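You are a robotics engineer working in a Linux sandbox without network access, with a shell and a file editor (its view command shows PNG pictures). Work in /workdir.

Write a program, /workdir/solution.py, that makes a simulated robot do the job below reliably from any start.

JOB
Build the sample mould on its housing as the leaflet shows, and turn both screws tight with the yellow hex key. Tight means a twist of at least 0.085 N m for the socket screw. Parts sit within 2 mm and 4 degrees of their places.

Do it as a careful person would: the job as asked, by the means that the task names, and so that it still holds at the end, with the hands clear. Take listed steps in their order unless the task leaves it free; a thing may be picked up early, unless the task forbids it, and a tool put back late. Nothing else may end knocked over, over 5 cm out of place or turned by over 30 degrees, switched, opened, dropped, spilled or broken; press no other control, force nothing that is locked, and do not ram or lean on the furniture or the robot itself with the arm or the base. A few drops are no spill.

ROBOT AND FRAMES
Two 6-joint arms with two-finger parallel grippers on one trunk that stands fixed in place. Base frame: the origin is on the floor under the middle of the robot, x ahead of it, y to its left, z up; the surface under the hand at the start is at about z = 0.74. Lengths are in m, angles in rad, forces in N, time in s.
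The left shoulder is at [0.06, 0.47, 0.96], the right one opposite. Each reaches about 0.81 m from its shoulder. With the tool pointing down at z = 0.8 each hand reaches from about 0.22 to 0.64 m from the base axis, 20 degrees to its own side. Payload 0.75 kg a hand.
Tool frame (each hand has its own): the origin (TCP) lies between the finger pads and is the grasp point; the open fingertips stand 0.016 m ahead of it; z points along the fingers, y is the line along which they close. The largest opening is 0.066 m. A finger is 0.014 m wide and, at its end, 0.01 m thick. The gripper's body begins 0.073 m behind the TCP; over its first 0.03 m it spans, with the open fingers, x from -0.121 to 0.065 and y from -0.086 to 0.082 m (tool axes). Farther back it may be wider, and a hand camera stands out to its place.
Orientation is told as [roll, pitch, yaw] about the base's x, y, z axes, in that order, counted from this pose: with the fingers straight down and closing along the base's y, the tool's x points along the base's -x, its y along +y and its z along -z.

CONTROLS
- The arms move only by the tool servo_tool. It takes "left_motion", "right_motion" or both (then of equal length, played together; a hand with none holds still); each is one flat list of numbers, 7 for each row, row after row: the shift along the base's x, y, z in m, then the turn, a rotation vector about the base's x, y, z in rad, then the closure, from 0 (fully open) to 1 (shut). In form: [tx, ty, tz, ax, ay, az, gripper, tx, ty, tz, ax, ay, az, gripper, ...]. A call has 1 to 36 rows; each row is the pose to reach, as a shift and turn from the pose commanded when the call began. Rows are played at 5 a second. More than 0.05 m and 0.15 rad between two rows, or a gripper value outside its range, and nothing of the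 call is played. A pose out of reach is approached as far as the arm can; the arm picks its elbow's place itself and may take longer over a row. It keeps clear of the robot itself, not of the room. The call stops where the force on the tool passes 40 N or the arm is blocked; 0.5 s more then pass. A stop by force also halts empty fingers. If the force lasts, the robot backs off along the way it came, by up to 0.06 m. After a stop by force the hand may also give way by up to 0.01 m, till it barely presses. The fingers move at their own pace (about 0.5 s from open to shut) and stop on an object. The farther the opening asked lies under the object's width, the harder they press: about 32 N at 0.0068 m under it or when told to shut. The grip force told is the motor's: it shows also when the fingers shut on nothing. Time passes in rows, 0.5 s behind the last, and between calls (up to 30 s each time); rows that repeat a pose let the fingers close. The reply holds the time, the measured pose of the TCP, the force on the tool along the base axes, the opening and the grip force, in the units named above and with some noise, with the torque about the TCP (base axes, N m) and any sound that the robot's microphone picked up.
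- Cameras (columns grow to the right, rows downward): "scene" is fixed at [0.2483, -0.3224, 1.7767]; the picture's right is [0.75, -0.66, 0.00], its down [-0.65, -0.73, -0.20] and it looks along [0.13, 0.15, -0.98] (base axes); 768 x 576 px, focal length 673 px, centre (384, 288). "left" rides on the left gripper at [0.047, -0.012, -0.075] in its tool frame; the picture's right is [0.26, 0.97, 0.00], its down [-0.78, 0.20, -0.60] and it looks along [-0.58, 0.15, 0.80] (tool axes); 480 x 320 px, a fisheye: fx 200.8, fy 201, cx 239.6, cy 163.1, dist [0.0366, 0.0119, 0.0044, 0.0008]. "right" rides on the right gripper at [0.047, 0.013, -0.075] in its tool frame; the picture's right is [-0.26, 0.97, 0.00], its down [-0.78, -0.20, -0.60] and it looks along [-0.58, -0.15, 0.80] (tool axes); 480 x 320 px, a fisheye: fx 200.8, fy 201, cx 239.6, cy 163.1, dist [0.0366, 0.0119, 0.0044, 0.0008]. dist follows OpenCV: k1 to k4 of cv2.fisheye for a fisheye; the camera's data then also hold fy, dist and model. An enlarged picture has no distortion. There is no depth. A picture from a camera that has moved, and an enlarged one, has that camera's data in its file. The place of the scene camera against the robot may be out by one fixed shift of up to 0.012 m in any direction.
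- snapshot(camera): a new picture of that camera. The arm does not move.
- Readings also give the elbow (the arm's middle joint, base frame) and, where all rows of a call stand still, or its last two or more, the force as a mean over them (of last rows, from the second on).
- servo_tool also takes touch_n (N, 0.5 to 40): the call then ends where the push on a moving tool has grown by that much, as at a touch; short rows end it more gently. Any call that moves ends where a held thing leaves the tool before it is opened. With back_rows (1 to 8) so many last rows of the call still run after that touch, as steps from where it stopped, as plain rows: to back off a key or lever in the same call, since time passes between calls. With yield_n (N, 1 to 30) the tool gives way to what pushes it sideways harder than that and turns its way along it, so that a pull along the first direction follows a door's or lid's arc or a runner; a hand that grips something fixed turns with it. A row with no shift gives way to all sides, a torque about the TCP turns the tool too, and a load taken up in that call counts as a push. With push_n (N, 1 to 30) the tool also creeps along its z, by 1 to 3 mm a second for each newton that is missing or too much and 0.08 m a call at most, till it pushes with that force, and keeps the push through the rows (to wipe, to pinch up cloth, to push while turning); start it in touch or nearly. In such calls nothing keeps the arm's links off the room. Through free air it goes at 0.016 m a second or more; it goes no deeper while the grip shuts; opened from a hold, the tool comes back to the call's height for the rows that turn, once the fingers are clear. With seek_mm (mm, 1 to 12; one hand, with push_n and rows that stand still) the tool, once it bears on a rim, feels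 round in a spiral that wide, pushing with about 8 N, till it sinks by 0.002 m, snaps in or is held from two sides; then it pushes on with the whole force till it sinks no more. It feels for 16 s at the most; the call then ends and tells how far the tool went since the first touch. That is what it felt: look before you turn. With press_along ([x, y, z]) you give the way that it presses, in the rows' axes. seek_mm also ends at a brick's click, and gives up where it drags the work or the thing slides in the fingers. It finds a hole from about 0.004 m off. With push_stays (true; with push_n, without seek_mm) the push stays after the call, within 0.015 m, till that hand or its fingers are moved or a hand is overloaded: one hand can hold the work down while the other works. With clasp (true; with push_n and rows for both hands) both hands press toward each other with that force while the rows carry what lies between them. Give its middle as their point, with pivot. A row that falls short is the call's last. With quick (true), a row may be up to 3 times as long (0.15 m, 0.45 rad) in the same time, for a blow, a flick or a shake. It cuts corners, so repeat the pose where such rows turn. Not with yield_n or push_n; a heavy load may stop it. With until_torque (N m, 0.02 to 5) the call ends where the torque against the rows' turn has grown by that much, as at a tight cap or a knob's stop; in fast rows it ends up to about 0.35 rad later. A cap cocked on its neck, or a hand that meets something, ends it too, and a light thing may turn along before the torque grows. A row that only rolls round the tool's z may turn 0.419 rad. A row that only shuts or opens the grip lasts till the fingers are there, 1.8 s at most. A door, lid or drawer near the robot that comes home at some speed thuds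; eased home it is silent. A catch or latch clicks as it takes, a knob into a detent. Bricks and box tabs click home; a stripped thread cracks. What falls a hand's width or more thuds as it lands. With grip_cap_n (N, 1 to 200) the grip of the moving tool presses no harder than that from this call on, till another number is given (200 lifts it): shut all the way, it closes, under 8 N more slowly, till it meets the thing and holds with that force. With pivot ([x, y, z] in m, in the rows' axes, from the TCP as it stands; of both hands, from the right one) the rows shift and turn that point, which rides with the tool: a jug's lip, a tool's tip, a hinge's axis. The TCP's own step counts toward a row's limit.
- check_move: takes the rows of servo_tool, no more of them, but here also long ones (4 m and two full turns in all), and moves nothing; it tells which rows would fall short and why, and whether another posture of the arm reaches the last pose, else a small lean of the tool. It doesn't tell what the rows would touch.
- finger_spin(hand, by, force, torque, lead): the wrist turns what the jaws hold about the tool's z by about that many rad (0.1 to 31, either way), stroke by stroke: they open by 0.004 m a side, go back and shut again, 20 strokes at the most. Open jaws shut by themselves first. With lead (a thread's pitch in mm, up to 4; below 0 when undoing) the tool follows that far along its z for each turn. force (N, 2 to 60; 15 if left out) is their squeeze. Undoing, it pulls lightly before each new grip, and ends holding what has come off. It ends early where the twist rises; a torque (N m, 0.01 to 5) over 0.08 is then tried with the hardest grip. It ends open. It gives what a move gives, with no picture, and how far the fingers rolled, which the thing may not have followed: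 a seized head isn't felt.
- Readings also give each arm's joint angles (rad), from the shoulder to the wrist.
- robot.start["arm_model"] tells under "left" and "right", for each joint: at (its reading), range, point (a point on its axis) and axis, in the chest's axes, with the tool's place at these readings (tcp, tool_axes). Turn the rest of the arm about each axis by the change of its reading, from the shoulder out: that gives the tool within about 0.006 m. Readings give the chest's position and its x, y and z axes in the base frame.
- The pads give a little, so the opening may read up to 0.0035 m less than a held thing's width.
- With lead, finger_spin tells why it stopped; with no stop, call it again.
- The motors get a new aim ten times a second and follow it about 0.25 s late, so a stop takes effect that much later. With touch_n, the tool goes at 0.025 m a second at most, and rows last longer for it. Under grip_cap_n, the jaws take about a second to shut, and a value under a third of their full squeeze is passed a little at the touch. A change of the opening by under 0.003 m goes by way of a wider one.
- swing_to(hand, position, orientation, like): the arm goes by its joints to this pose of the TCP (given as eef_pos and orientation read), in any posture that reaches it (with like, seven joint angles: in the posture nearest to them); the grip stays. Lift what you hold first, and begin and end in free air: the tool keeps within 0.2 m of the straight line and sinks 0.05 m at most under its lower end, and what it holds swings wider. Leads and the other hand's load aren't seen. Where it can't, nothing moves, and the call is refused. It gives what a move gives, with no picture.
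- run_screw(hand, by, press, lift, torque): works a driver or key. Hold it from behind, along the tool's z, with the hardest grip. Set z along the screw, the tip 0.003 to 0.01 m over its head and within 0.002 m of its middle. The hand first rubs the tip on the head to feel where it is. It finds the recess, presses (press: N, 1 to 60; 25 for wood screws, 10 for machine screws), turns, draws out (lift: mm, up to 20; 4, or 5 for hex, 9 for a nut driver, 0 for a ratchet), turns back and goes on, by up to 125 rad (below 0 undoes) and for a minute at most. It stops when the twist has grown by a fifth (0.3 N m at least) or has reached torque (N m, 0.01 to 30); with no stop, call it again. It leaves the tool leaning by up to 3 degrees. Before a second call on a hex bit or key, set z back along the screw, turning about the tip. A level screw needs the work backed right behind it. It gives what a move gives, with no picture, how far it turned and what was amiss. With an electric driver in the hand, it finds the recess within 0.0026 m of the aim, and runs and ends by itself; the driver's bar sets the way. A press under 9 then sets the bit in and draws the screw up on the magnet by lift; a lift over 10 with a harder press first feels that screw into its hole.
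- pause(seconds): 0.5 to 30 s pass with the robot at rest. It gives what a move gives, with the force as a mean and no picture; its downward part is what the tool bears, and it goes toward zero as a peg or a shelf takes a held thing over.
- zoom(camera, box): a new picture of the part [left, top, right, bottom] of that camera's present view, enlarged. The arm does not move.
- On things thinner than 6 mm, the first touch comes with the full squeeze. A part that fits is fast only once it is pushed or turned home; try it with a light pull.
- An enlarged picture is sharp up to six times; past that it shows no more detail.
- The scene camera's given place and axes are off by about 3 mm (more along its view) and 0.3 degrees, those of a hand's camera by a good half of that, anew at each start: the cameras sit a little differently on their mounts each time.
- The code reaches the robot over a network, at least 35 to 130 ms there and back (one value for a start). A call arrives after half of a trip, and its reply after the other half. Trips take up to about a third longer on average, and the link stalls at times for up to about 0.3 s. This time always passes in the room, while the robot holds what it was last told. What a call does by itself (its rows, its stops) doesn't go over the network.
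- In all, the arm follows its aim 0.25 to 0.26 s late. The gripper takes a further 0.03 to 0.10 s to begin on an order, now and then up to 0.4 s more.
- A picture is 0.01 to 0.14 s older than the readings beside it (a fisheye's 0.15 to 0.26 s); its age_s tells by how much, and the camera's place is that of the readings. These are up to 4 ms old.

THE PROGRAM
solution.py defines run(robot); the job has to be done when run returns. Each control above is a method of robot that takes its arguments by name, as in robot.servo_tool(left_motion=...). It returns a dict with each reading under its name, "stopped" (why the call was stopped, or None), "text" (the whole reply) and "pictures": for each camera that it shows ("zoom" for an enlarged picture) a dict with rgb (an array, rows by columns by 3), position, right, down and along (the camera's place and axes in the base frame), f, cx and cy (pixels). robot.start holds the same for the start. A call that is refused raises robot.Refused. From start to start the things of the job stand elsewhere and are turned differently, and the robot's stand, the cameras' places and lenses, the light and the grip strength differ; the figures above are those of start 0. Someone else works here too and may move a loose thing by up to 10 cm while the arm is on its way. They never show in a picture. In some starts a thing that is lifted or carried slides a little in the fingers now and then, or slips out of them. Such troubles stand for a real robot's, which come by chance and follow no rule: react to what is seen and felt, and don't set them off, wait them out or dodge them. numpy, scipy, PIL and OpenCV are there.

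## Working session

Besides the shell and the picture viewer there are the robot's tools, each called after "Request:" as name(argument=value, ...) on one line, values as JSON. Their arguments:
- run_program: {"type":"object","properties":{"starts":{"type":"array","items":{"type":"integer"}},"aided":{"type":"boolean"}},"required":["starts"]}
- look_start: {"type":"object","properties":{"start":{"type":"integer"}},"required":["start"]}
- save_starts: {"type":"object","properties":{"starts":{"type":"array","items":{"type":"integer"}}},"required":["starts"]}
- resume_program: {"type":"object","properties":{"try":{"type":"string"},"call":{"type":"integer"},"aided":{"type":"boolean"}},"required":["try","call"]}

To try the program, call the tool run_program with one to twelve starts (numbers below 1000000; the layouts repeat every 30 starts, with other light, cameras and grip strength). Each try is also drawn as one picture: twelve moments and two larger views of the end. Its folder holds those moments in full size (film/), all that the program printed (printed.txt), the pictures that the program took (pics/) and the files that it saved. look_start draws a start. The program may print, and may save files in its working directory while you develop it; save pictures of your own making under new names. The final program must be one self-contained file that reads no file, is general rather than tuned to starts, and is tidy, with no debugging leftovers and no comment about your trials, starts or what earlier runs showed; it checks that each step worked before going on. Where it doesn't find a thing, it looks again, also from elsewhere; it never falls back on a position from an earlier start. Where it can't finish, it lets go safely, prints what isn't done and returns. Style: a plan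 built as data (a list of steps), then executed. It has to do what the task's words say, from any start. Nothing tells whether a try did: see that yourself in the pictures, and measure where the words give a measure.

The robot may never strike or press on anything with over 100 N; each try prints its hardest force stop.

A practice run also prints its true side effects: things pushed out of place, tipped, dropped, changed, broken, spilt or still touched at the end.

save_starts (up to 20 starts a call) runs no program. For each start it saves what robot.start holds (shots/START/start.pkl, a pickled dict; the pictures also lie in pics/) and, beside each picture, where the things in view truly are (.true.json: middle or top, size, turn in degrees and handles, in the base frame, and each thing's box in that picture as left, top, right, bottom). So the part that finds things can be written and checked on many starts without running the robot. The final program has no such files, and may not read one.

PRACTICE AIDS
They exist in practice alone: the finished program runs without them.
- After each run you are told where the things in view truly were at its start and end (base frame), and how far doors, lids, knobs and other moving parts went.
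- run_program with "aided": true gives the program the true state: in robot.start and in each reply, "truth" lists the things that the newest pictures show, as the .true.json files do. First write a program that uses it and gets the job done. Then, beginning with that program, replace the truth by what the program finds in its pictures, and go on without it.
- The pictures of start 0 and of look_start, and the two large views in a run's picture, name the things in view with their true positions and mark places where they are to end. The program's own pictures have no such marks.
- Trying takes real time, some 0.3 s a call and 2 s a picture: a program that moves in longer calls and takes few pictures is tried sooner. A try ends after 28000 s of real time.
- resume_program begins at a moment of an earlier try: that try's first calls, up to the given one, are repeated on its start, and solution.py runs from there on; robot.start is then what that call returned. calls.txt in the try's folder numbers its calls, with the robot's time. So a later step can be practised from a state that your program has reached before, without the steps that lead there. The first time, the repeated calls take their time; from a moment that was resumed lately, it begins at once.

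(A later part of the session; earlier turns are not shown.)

```bash
cd /workdir; ls; wc -l src/*.py; cat mk.sh; cat e20.py; nproc; free -g
```

```text
__pycache__
cam0.pkl
dev.py
e10.py
e11.py
e12.py
e13.py
e14.py
e15.py
e16.py
e17.py
e18.py
e19.py
e2.py
e20.py
e3.py
e4.py
e5.py
e6.py
e7.py
e8.py
e9.py
ed.py
err0.pkl
err30.pkl
err60.pkl
g1.py
g10.py
g11.py
g12.py
g13.py
g14.py
g15.py
g16.py
g17.py
g18.py
g2.py
g3.py
g4.py
g5.py
g6.py
g7.py
g8.py
g9.py
h1.py
h2.py
hs.py
k0.py
k1.py
k2.py
kl.py
kl2.py
lg.py
m1.py
map0.pkl
meas.py
mk.sh
mont.py
pics
rad.py
rect.py
rp.py
runs
s1.py
s2.py
s3.py
s4.py
s5.py
s6.py
s7.py
shots
sim1.py
smoke.py
solution.py
src
src_029
src_old
start0
t1.py
t10.py
t11.py
t12.py
t13.py
t2.py
t3.py
t4.py
t5.py
t6.py
t7.py
t8.py
t9.py
tab.py
u1.py
u2.py
u3.py
u4.py
u5.py
v
   155 src/a_kin.py
   192 src/b_shape.py
   260 src/c_fit.py
   133 src/d_models.py
    41 src/d_things.py
    51 src/e_belief.py
   238 src/e_search.py
   231 src/f_arm.py
   243 src/g_cell.py
   149 src/g_survey.py
   213 src/h_grips.py
   330 src/j_handle.py
   245 src/k_build.py
   238 src/m_screws.py
    53 src/w_plan.py
   153 src/y_dev.py
  2925 total
#!/bin/bash
cd /workdir; cat src/[a-w]_*.py src/y_dev.py "$@" > solution.py; python3 -m py_compile solution.py && wc -l solution.py


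import re
START = int(re.search(r'start(\d+)', os.getcwd())[1])
DROPS = {'ejector plate': 6, 'pin': 2, 'retainer plate': 4, 'spring': 1, 'core plate': 2, 'insert': 2, 'cavity plate': 1, 'bush': 2, 'screw': 2} if START >= 900 else {}
RNG = np.random.default_rng(START); FORCED = [False]
_follow = Arm.follow
def follow(s, path, **k):
    if s.held and DROPS.get(s.held.kind, 0) > 0 and len(path) >= 7 and RNG.random() < .85:
        DROPS[s.held.kind] -= 1; cut = int(RNG.integers(1, len(path) - 1)); c = s.commands_for(path)[0][:cut + 2]; o = s.opening
        log('FORCED DROP', s.held.kind, cut, len(path)); FORCED[0] = True
        s.play(c, [o] * cut + [min(s.width + .005, WIDEST)] * 2); log('   at', np.round(s.held.middle, 3)); s.play([s.command] * 3, [o] * 3)
        raise Trouble('forced')
    return _follow(s, path, **k)
Arm.follow = follow
def _carry_out(fitter, step):
    go = left = 0
    while left < GOES:
        try:
            if go: fitter.recover()
            go += 1; step.action(fitter, *step.arguments); return True
        except (Trouble, fitter.robot.Refused) as trouble:
            go += 1; log('PRINT Trouble', step.title, trouble); left = 0 if FORCED[0] else left + 1
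            if not FORCED[0]: _print(CALLS[0], step.title, str(trouble)[:60])
            FORCED[0] = False; checkpoint(fitter, f'trouble{CALLS[0]}'); dump()
    return False
if DROPS: PLAN = PLAN[:16]; BUDGET[0] = 2400
2
               total        used        free      shared  buff/cache   available
Mem:               3           0           3           0           0           3
Swap:              0           0           0
```

```bash
cd /workdir; cat src/a_kin.py src/b_shape.py
```

```text
from collections import namedtuple
from contextlib import suppress
from functools import cached_property, lru_cache
from itertools import groupby, product

import cv2
import numpy as np
from scipy.linalg import block_diag
from scipy.spatial import ConvexHull
from scipy.spatial.transform import Rotation

# ---------------------------------------------------------------- rigid motions

UP = np.array([0.0, 0.0, 1.0])
TOOL_DOWN = np.diag([-1.0, 1.0, -1.0])
MM = 0.001
DEG = np.pi / 180


def rot(vector):
    return cv2.Rodrigues(np.asarray(vector, float).reshape(3, 1))[0]


def rotvec(matrix):
    return Rotation.from_matrix(matrix[:3, :3]).as_rotvec()


def pose(position=(0, 0, 0), axes=None):
    T = np.eye(4)
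    T[:3, 3] = position
    if axes is not None:
        T[:3, :3] = axes
    return T


def flat(position, yaw):
    return pose(position, rot(UP * yaw))


def inv(T):
    return pose(-T[:3, :3].T @ T[:3, 3], T[:3, :3].T)


def carry(T, points):
    return np.asarray(points, float) @ T[:3, :3].T + T[:3, 3]


def shifted(T, shift):
    return pose(T[:3, 3] + shift, T[:3, :3])


def turned(T, vector, about):
    R = rot(vector)
    return pose(about + R @ (T[:3, 3] - about), R @ T[:3, :3])


def between(A, B, share):
    turn = rotvec(B[:3, :3] @ A[:3, :3].T)
    return pose(A[:3, 3] + share * (B[:3, 3] - A[:3, 3]), rot(turn * share) @ A[:3, :3])


def gap(A, B):
    """The shift and the turn that lead from A to B, as one vector of six."""
    return np.r_[B[:3, 3] - A[:3, 3], rotvec(B[:3, :3] @ A[:3, :3].T)]


def nudged(T, step):
    return pose(T[:3, 3] + step[:3], rot(step[3:]) @ T[:3, :3])


def norm(v):
    return float(np.linalg.norm(v))


def unit(v):
    return np.asarray(v, float) / max(norm(v), 1e-12)


def wrap(angle, period=2 * np.pi):
    return (angle + period / 2) % period - period / 2


def yaw_of(T):
    return np.arctan2(T[1, 0], T[0, 0])


def tilt_of(T):
    return np.arccos(np.clip(T[2, 2], -1, 1))


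def heading(angle):
    return np.array([np.cos(angle), np.sin(angle), 0.0])


# ---------------------------------------------------------------- kinematics

class Chain:
    """Forward and inverse kinematics of one arm, built from the robot's arm model."""

    REAL = [0, 1, 3, 4, 5, 6]

    def __init__(self, model, chest):
        points = np.array(model['point'])[self.REAL] + chest
        self.limits = np.array(model['range'])[self.REAL]
        self.sign = np.sign(model['axis'][0][2])
        self.shoulder = points[1]
        self.upper = norm(points[2] - points[1])
        self.fore = norm(points[4] - points[2])
        self.hand = norm(np.array(model['tcp']) + chest - points[4])
        arm = points[2] - points[1]
        outward = heading(self.sign * model['at'][0])
        self.crook = np.arctan2(arm @ outward, arm[2]) - model['at'][1]

    def frames(self, q):
        """The tool's pose and, for each joint, a point on its axis and the axis."""
        R1 = rot(UP * self.sign * q[0])
        side = R1[:, 1]
        elbow = self.shoulder + self.upper * (rot(side * (q[1] + self.crook)) @ UP)
        R3 = R1 @ rot([0, q[1] + q[2], 0])
        wrist = elbow + self.fore * R3[:, 2]
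        R4 = R3 @ rot([0, 0, self.sign * q[3]])
        R5 = R4 @ rot([0, q[4], 0])
        R6 = R5 @ rot([0, 0, self.sign * q[5]])
        points = np.array([self.shoulder, self.shoulder, elbow, wrist, wrist, wrist])
        axes = np.array([UP * self.sign, side, side, self.sign * R3[:, 2], R4[:, 1], self.sign * R5[:, 2]])
        return pose(wrist + self.hand * R6[:, 2], R6), points, axes

    def fk(self, q):
        return self.frames(q)[0]

    def jacobian(self, q, point=(0, 0, 0)):
        T, points, axes = self.frames(q)
        return np.vstack([np.cross(axes, carry(T, point) - points).T, axes.T])

    def postures(self, poses):
        """Joint angles with the elbow up and the wrist unflipped, for any array of poses; NaN beyond reach."""
        d = np.moveaxis(poses[..., :3, 3] - self.hand * poses[..., :3, 2] - self.shoulder, -1, 0)
        cosine = ((d ** 2).sum(0) - self.upper ** 2 - self.fore ** 2) / (2 * self.upper * self.fore)
        bend = np.arccos(np.where(np.abs(cosine) < 1, cosine, np.nan))
        swing = np.arctan2(d[1], d[0])
        lean = np.arctan2(np.hypot(d[0], d[1]), d[2]) - np.arctan2(
            self.fore * np.sin(bend), self.upper + self.fore * cosine)
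        x, y, z = np.moveaxis(poses[..., :3, :3], (-2, -1), (0, 1))
        x, y = np.cos(swing) * x + np.sin(swing) * y, np.cos(swing) * y - np.sin(swing) * x
        x, z = np.cos(lean + bend) * x - np.sin(lean + bend) * z, np.sin(lean + bend) * x + np.cos(lean + bend) * z
        return np.stack([self.sign * swing, lean - self.crook, bend + self.crook, self.sign * np.arctan2(y[2], x[2]),
                         np.arccos(np.clip(z[2], -1, 1)), self.sign * np.arctan2(z[1], -z[0])], -1)

    def ik(self, T):
        q = self.postures(T)
        return None if np.isnan(q).any() else q

    def room(self, q):
        """How far the nearest joint is from its end."""
        return np.minimum(q - self.limits[:, 0], self.limits[:, 1] - q).min(-1)


# ---------------------------------------------------------------- shapes

class Solid:
    """A convex body, kept as the planes of its faces."""

    def __init__(self, corners):
        self.corners = np.asarray(corners, float)
        self.planes = np.unique(np.round(ConvexHull(self.corners).equations, 7), axis=0)
        self.middle = (self.corners.min(0) + self.corners.max(0)) / 2
        self.radius = np.linalg.norm(self.corners - self.middle, axis=1).max()

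    def skeleton(self, step):
        """Points along the edges."""
        hull = ConvexHull(self.corners)
        points = [self.corners[hull.vertices]]
        for k, others in enumerate(hull.neighbors):
            for n in others[others > k]:
                a, b = self.corners[np.intersect1d(hull.simplices[k], hull.simplices[n])]
                if hull.equations[k, :3] @ hull.equations[n, :3] < 0.999 and norm(b - a) > step:
                    points.append(np.linspace(a, b, int(norm(b - a) / step) + 2)[1:-1])
        return np.vstack(points)

    def outside(self, point):
        return (self.planes[:, :3] @ point + self.planes[:, 3]).max()

    def hides(self, eye, points, grown):
        at_eye = self.planes[:, :3] @ eye + self.planes[:, 3] - grown
        rate = (points - eye) @ self.planes[:, :3].T
        with np.errstate(divide='ignore', invalid='ignore'):
            t = -at_eye / rate
        enter = np.where(rate < 0, t, 0).max(1)
        leave = np.where(rate > 0, t, 1).min(1)
        return np.maximum(enter, 0) < np.minimum(leave, 1)


def box_corners(xs, ys, zs):
    return np.array([[x, y, z] for x in xs for y in ys for z in zs], float)


class Shape:
    """The visible edges of a thing and the solids that it fills. Sizes are given in mm."""

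    def __init__(self, grain=6):
        self.lines, self.rings, self.flanks, self.lumps, self.solids = [], [], [], [], []
        self.grain = grain * MM

    def solid(self, corners):
        self.solids.append(Solid(np.asarray(corners, float) * MM))
        return self

    def outline(self, corners, closed=True):
        corners = np.asarray(corners, float) * MM
        ends = np.roll(corners, -1, 0) if closed else corners[1:]
        self.lines += list(zip(corners, ends))
        return self

    def rectangle(self, xs, ys, z):
        return self.outline([(xs[0], ys[0], z), (xs[1], ys[0], z), (xs[1], ys[1], z), (xs[0], ys[1], z)])

    def block(self, xs, ys, zs, filled=True):
        for z in zs:
            self.rectangle(xs, ys, z)
        for x in xs:
            for y in ys:
                self.outline([(x, y, zs[0]), (x, y, zs[1])], closed=False)
        return self.solid(box_corners(xs, ys, zs)) if filled else self

    def ring(self, x, y, z, diameter):
        self.rings.append((np.array([x, y, z]) * MM, diameter / 2 * MM))
        return self

    def rod(self, x, y, zs, diameter, top=None, rims=(True, True)):
        """An upright cylinder or, with another diameter at its top, a cone."""
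        widths = (diameter, top or diameter)
        self.flanks.append([(np.array([x, y, z]) * MM, d / 2 * MM) for z, d in zip(zs, widths)])
        for z, d, rim in zip(zs, widths, rims):
            if rim:
                self.ring(x, y, z, d)
        angles = np.arange(12) * np.pi / 6
        return self.solid([(x + d / 2 * np.cos(a), y + d / 2 * np.sin(a), z)
                           for z, d in zip(zs, widths) for a in angles])

    def lump(self, middle, half, radius):
        """A block with rounded edges, of which only the outline is seen."""
        ways = [unit(way) for way in box_corners(*[(0, 1)] * 3)[1:]]
        signs = box_corners(*[(-1, 1)] * 3)
        self.lumps.append(np.vstack([middle + signs * (np.subtract(half, radius) + radius * way) for way in ways]) * MM)
        return self.solid(middle + signs * np.subtract(half, 0.33 * radius))

    def join(self, other, at):
        at = np.asarray(at) * MM
        self.lines += [(a + at, b + at) for a, b in other.lines]
        self.rings += [(middle + at, radius) for middle, radius in other.rings]
        self.flanks += [[(middle + at, radius) for middle, radius in flank] for flank in other.flanks]
        self.lumps += [corners + at for corners in other.lumps]
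        self.solids += [Solid(solid.corners + at) for solid in other.solids]
        return self

    @cached_property
    def corners(self):
        points = np.vstack([solid.corners for solid in self.solids])
        return points[ConvexHull(points).vertices]

    @cached_property
    def middle(self):
        return (self.corners.min(0) + self.corners.max(0)) / 2

    @cached_property
    def radius(self):
        return np.linalg.norm(self.corners - self.middle, axis=1).max()

    @cached_property
    def inner(self):
        """Points inside the largest solid."""
        solid = max(self.solids, key=lambda solid: np.prod(np.ptp(solid.corners, axis=0)))
        return 0.7 * solid.corners + 0.3 * solid.middle

    @cached_property
    def skeleton(self):
        return np.vstack([solid.skeleton(max(self.grain, solid.radius / 8)) for solid in self.solids])

    @cached_property
    def planes(self):
        most = max(len(solid.planes) for solid in self.solids)
        return np.stack([np.resize(solid.planes, (most, 4)) for solid in self.solids], 1)

    def distance(self, points, within):
        """How near the nearest of the points comes, up to a limit; below zero inside."""
        points = points[((points - self.middle) ** 2).sum(1) < (self.radius + within) ** 2]
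        if not len(points):
            return within
        return min(within, (self.planes[..., :3] @ points.T + self.planes[..., 3:]).max(0).min())

    def edge_points(self, eye, step):
        """Points on the edges as seen from the eye, their directions and the number of each one's edge."""
        lines = list(self.lines)
        for (low, r_low), (high, r_high) in self.flanks:
            away = max(norm((eye - low)[:2]), 1e-9)
            height = (eye - low)[2] / (high - low)[2]
            cosine = (r_low + (r_high - r_low) * height) / away
            if abs(cosine) < 0.9:
                for side in (-1, 1):
                    out = heading(np.arctan2(eye[1] - low[1], eye[0] - low[0]) + side * np.arccos(cosine))
                    lines.append((low + r_low * out, high + r_high * out))
        for corners in self.lumps:
            ahead = unit(corners.mean(0) - eye)
            across = (corners - eye) @ np.linalg.svd(ahead[None])[2][1:].T
            loop = corners[ConvexHull(across / np.maximum((corners - eye) @ ahead, MM)[:, None]).vertices]
            lines += list(zip(loop, np.roll(loop, -1, 0)))
        points, directions = [], []
        for a, b in lines:
            count = int(np.clip(norm(b - a) / step, 1, 80))
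            points.append(a + (np.arange(count)[:, None] + 0.5) / count * (b - a))
            directions.append(np.tile(unit(b - a), (count, 1)))
        for middle, radius in self.rings:
            count = 2 * int(np.clip(2 * np.pi * radius / step, 5, 24))
            angles = np.arange(count) * 2 * np.pi / count
            cos, sin, zero = np.cos(angles), np.sin(angles), np.zeros(count)
            points.append(middle + radius * np.c_[cos, sin, zero])
            directions.append(np.c_[-sin, cos, zero])
        numbers = np.repeat(np.arange(len(points)), [len(p) for p in points])
        return np.vstack(points), np.vstack(directions), numbers


class Node:
    """A pose, relative to a parent if there is one."""

    def __init__(self, T, parent=None, shape=None):
        self.T, self.parent, self.shape = T, parent, shape

    @property
    def world(self):
        return self.T if self.parent is None else self.parent.world @ self.T

    def lineage(self):
        return [self] + ([] if self.parent is None else self.parent.lineage())

    def sensitivity(self):
        """How the pose, in its own axes, changes with the numbers that the belief keeps for it."""
        return np.eye(6)

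    def correct(self, step):
        self.T = self.T @ pose(step[:3], rot(step[3:]))


def spread_of(shift_mm, turn_deg, axes=np.eye(3)):
    """The covariance of a pose that may be off by so much along and about these axes."""
    sizes = np.r_[np.ones(3) * shift_mm * MM, np.ones(3) * turn_deg * DEG]
    both = block_diag(axes, axes)
    return both @ np.diag(sizes ** 2 + 1e-12) @ both.T
```

```bash
cd /workdir; cat src/c_fit.py src/d_models.py src/d_things.py
```

```text
# ---------------------------------------------------------------- pictures and edge fitting

DIRECTIONS = 8


def camera_pose(picture):
    axes = np.array([picture['right'], picture['down'], picture['along']], float).T
    u, _, vt = np.linalg.svd(axes)
    return pose(picture['position'], u @ vt)


class View:
    """An undistorted picture, the node of its camera and the things that may block it."""

    def __init__(self, picture, node, screens=()):
        self.rgb = np.asarray(picture['rgb'])[..., :3]
        self.f = float(picture['f'])
        self.centre = np.array([picture['cx'], picture['cy']], float) - 0.5
        self.size = np.array(self.rgb.shape[1::-1])
        self.node, self.screens = node, list(screens)
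        self.maps = {}

    @cached_property
    def smooth(self):
        return cv2.GaussianBlur(self.rgb.astype(np.float32), (0, 0), 0.8)

    @cached_property
    def edges(self):
        return oriented_edges(self.smooth)

    def part(self, low, high, scale=1.0):
        """The view between two corners, at another scale."""
        low = np.clip(low, 0, self.size - 16).astype(int)
        high = np.clip(high, low + 16, self.size).astype(int)
        rgb = cv2.resize(self.rgb[low[1]:high[1], low[0]:high[0]], None, fx=scale, fy=scale, interpolation=cv2.INTER_AREA)
        cx, cy = (self.centre + 0.5 - low) * scale
        return View(dict(rgb=rgb, f=self.f * scale, cx=cx, cy=cy), self.node, self.screens)

    def around(self, points, margin):
        pixels = self.project(points)[0]
        return self.part(pixels.min(0) - margin, pixels.max(0) + margin)

    def project(self, points):
        local = carry(inv(self.node.world), points)
        depth = np.maximum(local[..., 2:], 1e-4)
        return self.centre + self.f * local[..., :2] / depth, local[..., 2]

    def inside(self, pixels, border=3):
        return np.all((pixels > border) & (pixels < self.size - 1 - border), -1)

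    def on_plane(self, pixels, height):
        T = self.node.world
        flat_rays = (np.asarray(pixels, float) - self.centre) / self.f
        rays = np.concatenate([flat_rays, np.ones_like(flat_rays[..., :1])], -1) @ T[:3, :3].T
        return T[:3, 3] + rays * ((height - T[2, 3]) / rays[..., 2:])

    def colours(self, pixels):
        pixels = np.asarray(pixels, np.float32)
        grid = pixels.reshape(len(pixels), -1, 2)
        found = cv2.remap(self.smooth, grid[..., 0], grid[..., 1], cv2.INTER_LINEAR, borderMode=cv2.BORDER_REPLICATE)
        return found.reshape(pixels.shape[:-1] + (3,))

    def edge_evidence(self, blur, directions, pixels):
        """How much of an edge lies across these directions near these pixels."""
        shrink = max(1, blur // 2)
        if blur not in self.maps:
            kernel = np.ones((2 * int(blur / 2 + 0.5) + 1,) * 2, np.uint8)
            self.maps[blur] = np.array([
                cv2.GaussianBlur(cv2.dilate(m, kernel)[::shrink, ::shrink], (0, 0), 0.6 * blur / shrink)
                for m in self.edges])
        maps = self.maps[blur]
        columns, rows = (np.clip((pixels[..., k] / shrink + 0.5).astype(np.int32), 0, maps.shape[2 - k] - 1)
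                         for k in (0, 1))
        return maps[directions, rows, columns] * np.float32(1 / 255)

    def straight_evidence(self, blur, directions, pixels):
        """The same, less for edges that run the other way."""
        crossed = (directions + DIRECTIONS // 2) % DIRECTIONS
        return self.edge_evidence(blur, directions, pixels) - 0.5 * self.edge_evidence(blur, crossed, pixels)

    def clear(self, points, things):
        return in_sight(self.node.world[:3, 3], points, [(t.shape, t.world) for t in things], self.screens)


def in_sight(eye, points, bodies, screens):
    """Which points no body and no screen hides from the eye. Screens are less exact, so they count as larger."""
    seen = np.ones(len(points), bool)
    lengths = np.linalg.norm(points - eye, axis=1)
    rays = (points - eye) / lengths[:, None]

    def passing(middle, radius):
        along = np.clip(rays @ middle, 0, lengths)
        return seen & (middle @ middle - along * (2 * rays @ middle - along) < (radius + 2 * MM) ** 2)

    for (shape, T), grown in [(b, -0.12 * MM) for b in bodies] + [(s, 0.3 * MM) for s in screens]:
        if not shape.solids or not passing(carry(T, shape.middle) - eye, shape.radius).any():
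            continue
        local_eye, local = (eye - T[:3, 3]) @ T[:3, :3], (points - T[:3, 3]) @ T[:3, :3]
        for solid in shape.solids:
            near = passing(carry(T, solid.middle) - eye, solid.radius)
            if near.any() and solid.outside(local_eye) > grown:
                seen[near] = ~solid.hides(local_eye, local[near], grown)
    return seen


def oriented_edges(image, level=3.0):
    """For each direction, how clearly an edge lies across it: from 0 to 255."""
    gx = cv2.Sobel(image, cv2.CV_32F, 1, 0, scale=1 / 8)
    gy = cv2.Sobel(image, cv2.CV_32F, 0, 1, scale=1 / 8)
    xx, yy, xy = (cv2.GaussianBlur(np.einsum('ijk,ijk->ij', a, b) / 3, (0, 0), 0.7) for a, b in ((gx, gx), (gy, gy), (gx, gy)))
    del gx, gy
    power = np.hypot(xx - yy, 2 * xy) + 1e-6
    weight, cos, sin = 255 * power / (power + level ** 2), (xx - yy) / power, 2 * xy / power
    angles = np.arange(DIRECTIONS, dtype=np.float32) * np.float32(2 * np.pi / DIRECTIONS)
    return [(weight * np.maximum(cos * np.cos(a) + sin * np.sin(a), 0) ** 2 + 0.5).astype(np.uint8) for a in angles]


class Trace:
    """The edge points of one thing in one view, and how they move with the free nodes."""

    def __init__(self, view, thing, others, free, spacing, whole=False):
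        camera, T = view.node.world, thing.world
        eye = carry(inv(T), camera[:3, 3])
        step = spacing * max(norm(eye) - 0.03, 0.05) / view.f
        points, directions, numbers = thing.shape.edge_points(eye, step)
        points, directions = carry(T, points), directions @ T[:3, :3].T
        pixels, depth = view.project(points)
        along = view.project(points + 1e-4 * directions)[0] - pixels
        speed = np.linalg.norm(along, axis=1)
        keep = (whole | view.inside(pixels)) & (depth > 0.02) & (speed * depth > 0.2e-4 * view.f)
        keep[keep] = in_sight(camera[:3, 3], points[keep], [(t.shape, t.world) for t in others], () if whole else view.screens)
        self.view, self.thing = view, thing
        self.pixels, self.numbers, points = pixels[keep], numbers[keep], points[keep]
        self.points, self.along = points, along[keep] / speed[keep, None]
        self.normals = self.along[:, ::-1] * [-1, 1]
        self.directions = np.round(np.arctan2(*self.normals.T[::-1]) / np.pi * DIRECTIONS).astype(int) % DIRECTIONS
        slope = (self.pixels - view.centre) / view.f
        lens = (camera[:3, :2].T[None] - slope[..., None] * camera[:3, 2]) * (view.f / depth[keep])[:, None, None]
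        self.motion = np.zeros((len(points), 2, 6 * len(free)))
        for k, node in enumerate(free):
            sign = (node in thing.lineage()) - (node in view.node.lineage())
            if sign:
                W = node.world
                arms = np.cross((points - W[:3, 3])[:, None], lens)
                self.motion[..., 6 * k:6 * k + 6] = sign * np.concatenate([lens @ W[:3, :3], arms @ W[:3, :3]], -1)
        self.rows = np.einsum('ni,nij->nj', self.normals, self.motion)

    def search(self, reach):
        """The strongest few edges along each point's normal: their offsets and how sure each is."""
        steps = np.arange(-reach - 1.5, reach + 1.6, 0.5)
        line = self.pixels[:, None] + steps[None, :, None] * self.normals[:, None]
        profile = sum(self.view.colours(line + s * self.along[:, None]) for s in (-1.5, 0, 1.5)) / 3
        slope = np.sqrt(((profile[:, 2:] - profile[:, :-2]) ** 2).mean(-1))
        left, middle, right = slope[:, :-2], slope[:, 1:-1], slope[:, 2:]
        peaks = np.where((middle > left) & (middle >= right), middle, 0)
        best = np.argsort(-peaks, 1)[:, :4]
        a, b, c, height = (np.take_along_axis(m, best, 1) for m in (left, middle, right, peaks))
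        self.offsets = steps[2:-2][best] + 0.25 * (c - a) / np.maximum(2 * b - a - c, 1e-3) * (height > 0)
        self.sureness = height ** 2 / (height ** 2 + 2.5 ** 2) * np.sqrt(height / np.maximum(height[:, :1], 1e-6))


class Fit:
    """Moves the free nodes until the things' edges lie on the edges in the views."""

    def __init__(self, views, things, free, prior, blockers=()):
        self.views, self.things, self.free = list(views), list(things), list(free)
        self.blockers = list(dict.fromkeys(self.things + list(blockers)))
        self.start = [node.T.copy() for node in self.free]
        self.prior = self.covariance = prior
        self.support, self.seen = {}, {}

    def traces(self, spacing):
        found = [Trace(view, thing, self.blockers, self.free, spacing) for view in self.views for thing in self.things]
        return [trace for trace in found if len(trace.pixels) > 2]

    def offset(self):
        steps = [inv(T) @ node.T for T, node in zip(self.start, self.free)]
        return np.concatenate([np.r_[S[:3, 3], rotvec(S)] for S in steps])

    def move(self, step):
        for node, part in zip(self.free, step.reshape(-1, 6)):
            Node.correct(node, part)

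    def undo(self):
        for T, node in zip(self.start, self.free):
            node.T = T.copy()

    def run(self, tries=800):
        """Search as widely as the prior asks for, then refine."""
        traces = self.traces(9)
        if traces:
            root = np.linalg.cholesky(self.prior)
            rows = np.vstack([t.rows for t in traces]) @ root
            sweeps, ways = np.linalg.svd(rows / np.sqrt(len(rows)), full_matrices=False)[1:]
            if norm(sweeps) > 2.5:
                self.rough(traces, root @ ways[sweeps > 0.5][:8].T, norm(sweeps), tries)
            self.fine((7, 4, 3) if norm(sweeps) > 1.2 else (4, 3))
        return self

    def rough(self, traces, root, sweep, tries):
        """A random search over the prior, narrowing round the best guesses."""
        random = np.random.default_rng(0)
        size = root.shape[1]
        guesses = random.standard_normal((tries, size)) * random.choice([0.7, 1.4], (tries, 1))
        guesses[0] = 0
        count = sum(len(t.pixels) for t in traces)
        for blur in [b for b in (12, 8, 8, 5, 5, 3, 3, 2, 2) if b <= max(3, 0.7 * sweep)]:
            score = -0.004 * (guesses ** 2).sum(1)
            for t in traces:
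                moves = (t.motion @ root).reshape(-1, size).astype(np.float32)
                at = (guesses.astype(np.float32) @ moves.T).reshape(tries, -1, 2) + t.pixels.astype(np.float32)
                score = score + t.view.edge_evidence(blur, t.directions, at).sum(1) / count
            best = guesses[np.argsort(-score)[:tries // 25]]
            parents = best[(random.random(tries) ** 2 * len(best)).astype(int)]
            mix = best[random.integers(len(best), size=tries)] - best[random.integers(len(best), size=tries)]
            guesses = parents + mix * random.random((tries, 1)) * 0.7 + random.standard_normal((tries, size)) * min(
                0.3, 0.25 * blur / sweep)
            guesses[:len(best)] = best
        self.move(root @ guesses[0])

    def fine(self, reaches=(8, 4, 3)):
        """Least squares on the edges found near each point, each weighed by how well it agrees."""
        information = np.linalg.inv(self.prior)
        for reach in reaches:
            traces = self.traces(5)
            self.support, self.seen = dict.fromkeys(self.things, 0.0), dict.fromkeys(self.things, 0)
            if not traces:
                break
            for t in traces:
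                t.search(reach)
            rows = np.vstack([t.rows for t in traces])
            offsets = np.vstack([t.offsets for t in traces])
            sureness = np.vstack([t.sureness for t in traces])
            share = np.concatenate([1 / np.sqrt(np.bincount(t.numbers)[t.numbers]) for t in traces])
            pull, step = information @ self.offset(), np.zeros(len(information))
            for width in np.geomspace(reach / 2, max(0.8, reach / 6), 7):
                misses = offsets - (rows @ step)[:, None]
                likely = sureness * np.exp(-0.5 * (misses / width) ** 2)
                weights = likely / (likely.sum(1, keepdims=True) + 0.15)
                scaled = weights * share[:, None] / max(0.6, 0.5 * width) ** 2
                normal = rows.T @ (rows * scaled.sum(1)[:, None]) + information
                step = np.linalg.solve(normal, rows.T @ (scaled * offsets).sum(1) - pull)
            self.covariance = np.linalg.inv(normal)
            self.move(step)
            hits = (sureness * np.exp(-0.5 * (misses / 1.2) ** 2)).max(1)
            for t, part in zip(traces, np.split(hits, np.cumsum([len(t.pixels) for t in traces]))):
                self.support[t.thing] += part.sum()
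                self.seen[t.thing] += len(part)
        return self

    def quality(self, things=None):
        """The share of the things' visible edges that the views bear out."""
        things = self.things if things is None else things
        return sum(self.support.get(t, 0) for t in things) / (sum(self.seen.get(t, 0) for t in things) + 5)

    def spread(self, node):
        k = 6 * self.free.index(node)
        return self.covariance[k:k + 6, k:k + 6]


# ---------------------------------------------------------------- the things of the job, in mm

TABLE = 0.74


def plate_shape(half_length, height, holes, pits=()):
    shape = Shape().block((-half_length, half_length), (-25, 25), (0, height))
    for (x, diameter), z in [*product(holes, (0, height)), *product(pits, (height,))]:
        for side in {x, -x}:
            shape.ring(side, 0, z, diameter)
    return shape


def core_plate_shape():
    shape = Shape().block((-70, 70), (-25, 25), (0, 20), filled=False)
    shape.block((-23.5, 23.5), (-16.5, 16.5), (12, 20), filled=False)
    shape.solid(box_corners((-70, 70), (-25, 25), (0, 12)))
    for side in (-1, 1):
        shape.solid(box_corners((side * 23.5, side * 70), (-25, 25), (0, 20)))
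        shape.solid(box_corners((-70, 70), (side * 16.5, side * 25), (0, 20)))
        shape.ring(side * 38, 0, 20, 11).ring(side * 13, 0, 12, 7).ring(side * 38, 0, 0, 11).ring(side * 13, 0, 0, 7)
    return shape


def insert_shape():
    shape = Shape().block((-23, 23), (-16, 16), (0, 16))
    for side in (-1, 1):
        shape.rectangle((side * 6, side * 20), (-11, 11), 16).ring(side * 13, 0, 14.5, 7).ring(side * 13, 0, 0, 7)
    shape.solids = [Solid(box_corners((-23, 23), (-16, 16), (0, 14.4)) * MM)]
    for side in (-1, 1):
        shape.solid(box_corners((-23, 23), (side * 11, side * 16), (0, 16)))
        shape.solid(box_corners((side * 20, side * 23), (-16, 16), (0, 16)))
    return shape


def bush_shape():
    shape = Shape().rod(0, 0, (0, 11.5), 12).block((-27, 27), (-13, 13), (11.5, 19.2)).rod(0, 0, (19.2, 25.7), 18)
    for x, z in product((-18, 18), (11.5, 19.2)):
        shape.ring(x, 0, z, 7.4)
    return shape


def housing_shape():
    shape = Shape().block((-99.7, 99.7), (-44.6, 44.6), (0, 15.7))
    for side in (-1, 1):
        shape.block((side * 52.3, side * 69.9), (-24.7, 24.7), (15.7, 66))
        shape.rod(side * 38, 0, (15.7, 99.5), 9.8, rims=(True, False))
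        shape.rod(side * 38, 0, (99.5, 103.7), 9.8, top=5.5, rims=(False, True))
        for y in (-36, 36):
            shape.ring(side * 91, y, 18, 4).ring(side * 91, y, 17, 8)
    return shape


def pin_rack_shape():
    shape = Shape().block((-70, 70), (-16, 16), (0, 11.9))
    for x in (16, 58):
        shape.rod(x, 0, (11.9, 23), 8.7)
    return shape.ring(-55, 0, 11.9, 11).ring(-18, 0, 11.9, 11)


def screw_rack_shape():
    shape = Shape().block((-85, 85), (-16, 16), (0, 19.9))
    return shape.ring(-45, 0, 19.9, 13).ring(20, 0, 19.9, 7).ring(65, 0, 19.9, 7)


def leaflet_shape():
    def on_page(across, up):
        return across, -97 + 0.5 * up, 1 + 0.866 * up

    shape = Shape(20).outline([on_page(-208.5, 3), on_page(208.5, 3), on_page(208.5, 302), on_page(-208.5, 302)])
    for across in (-199.5, -100, 0, 100, 199.5):
        shape.outline([on_page(across, 10), on_page(across, 271)], closed=False)
    for up in (10, 97, 184, 271):
        shape.outline([on_page(-199.5, up), on_page(199.5, up)], closed=False)
    return shape.solid([corner for x in (-210, 210) for corner in (on_page(x, 0), on_page(x, 305), (x, 97, 0))])


SHAPES = {
    'ejector plate': plate_shape(50, 10, [(38, 11)], [(13, 11)]),
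    'retainer plate': plate_shape(50, 10, [(38, 11), (13, 7)]),
    'core plate': core_plate_shape(),
    'cavity plate': plate_shape(70, 20, [(38, 11)], [(18, 6.5), (0, 13)]),
    'insert': insert_shape(),
    'bush': bush_shape(),
    'pin': Shape().rod(0, 0, (0, 5), 10).rod(0, 0, (5, 70.3), 6, rims=(True, False)).ring(0, 0, 71, 4.6),
    'spring': Shape().rod(0, 0, (0, 29), 19.6).ring(0, 0, 29, 11.7).ring(0, 0, 0, 11.7),
    'screw': Shape().rod(0, 0, (0, 14), 5.8, rims=(True, False)).rod(0, 0, (14, 19.7), 10).ring(0, 0, 20, 6.3),
    'key': Shape().rod(0, 0, (0, 84), 5.4, rims=(True, False)).lump((0, 0, 94), (36, 8, 10), 4),
    'housing': housing_shape(),
    'pin rack': pin_rack_shape(),
    'screw rack': screw_rack_shape(),
    'leaflet': leaflet_shape(),
    'key stand': Shape().block((-18, 18), (-18, 18), (0, 45)).ring(0, 0, 45, 7.4),
}

# The parts that may tumble into any attitude, and the height at which their outline is much the same either way up.
BLOCKS = {'ejector plate': 5, 'retainer plate': 5, 'core plate': 10, 'cavity plate': 10, 'insert': 8, 'bush': 15.35}
WEIGHTS = {'core plate': 3.3, 'cavity plate': 3.3, 'ejector plate': 1.2, 'retainer plate': 1.2, 'insert': 0.6}

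FINGER_SECTIONS = [(15, -2, 8.5, 0, 2.5), (-35, -22, 26, 4, 24), (-52, -25, 31, 5, 27), (-73, -22, 27, 6, 27)]
FINGER_EDGES = [[(7.5, -0.17, 15), (-0.9, -0.17, 15)], [(-2.5, 0.15, 12.2), (-15.7, 3.84, -20)],
                [(8.4, 4, 13), (13.05, 13.56, -10)]]
PAD = ((-7, 7), (0, 10), (-73, 16))
HAND_BLOCKS = [((-20, 24), (-82, 82), (-105, -73)), ((-38, 32), (-82, 82), (-112, -90)),
               ((-40, 20), (-22, 22), (-140, -100)), ((-121, -62), (-26, 26), (-142, -93)),
               ((-70, -35), (-20, 20), (-138, -110)), ((-33, 33), (-33, 33), (-230, -135))]


@lru_cache(None)
def hand_shape(opening, camera_side, padded=True):
    """The gripper at this opening. The fingers fill more room than the pictures show."""
    shape = Shape(5)
    for side in (-1, 1):
        shape.solid([(x, side * (opening / 2 + y), z) for z, back, front, inner, outer in FINGER_SECTIONS
                     for x in (back, front) for y in (inner, outer)])
        if padded:
            shape.solid((box_corners(*PAD) + [0, opening / 2, 0]) * [1, side, 1])
    for block in HAND_BLOCKS:
        shape.solid(box_corners(*block))
    return shape.solid(box_corners((22, 65), (-14 * camera_side - 12, -14 * camera_side + 12), (-95, -71)))


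def fingertip_shape(opening):
    shape = Shape()
    for side, edge in product((-1, 1), FINGER_EDGES):
        shape.outline((np.array(edge) + [0, opening / 2, 0]) * [1, side, 1], closed=False)
    return shape


PLATFORM = Shape(30).solid(box_corners((-300, 193), (-610, 610), (700, 846)))
LINK_SHAPE = Shape(30).solid(box_corners((-45, 45), (-45, 45), (-20, 300)))


class Thing(Node):
    def __init__(self, kind, T):
        super().__init__(T, shape=SHAPES[kind])
        self.kind, self.fixed = kind, kind in FURNITURE

    @property
    def middle(self):
        return carry(self.world, self.shape.middle)

    @property
    def corners(self):
        return carry(self.world, self.shape.corners)

    @property
    def leans(self):
        return self.kind in BLOCKS and bool(abs(self.world[2, 2]) < np.cos(3 * DEG))


class Obstacles:
    """Bodies to keep clear of, and the table."""

    def __init__(self, bodies, table=TABLE):
        self.bodies, self.table = [(shape, T, inv(T)) for shape, T in bodies], table
        corners = [carry(T, shape.corners) for shape, T in bodies]
        self.low = np.array([c.min(0) for c in corners]).reshape(-1, 3)
        self.high = np.array([c.max(0) for c in corners]).reshape(-1, 3)

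    def room(self, bodies, within):
        """How near these bodies come to an obstacle, up to a limit."""
        for shape, T in bodies:
            corners, back = carry(T, shape.corners), inv(T)
            low, high = corners.min(0), corners.max(0)
            within = min(within, low[2] - self.table)
            reach = max(within, 0)
            for k in np.flatnonzero(((self.low < high + reach) & (self.high > low - reach)).all(1)):
                other, place, other_back = self.bodies[k]
                within = min(within, other.distance(carry(other_back @ T, shape.skeleton), reach),
                             shape.distance(carry(back @ place, other.skeleton), reach))
        return within
```

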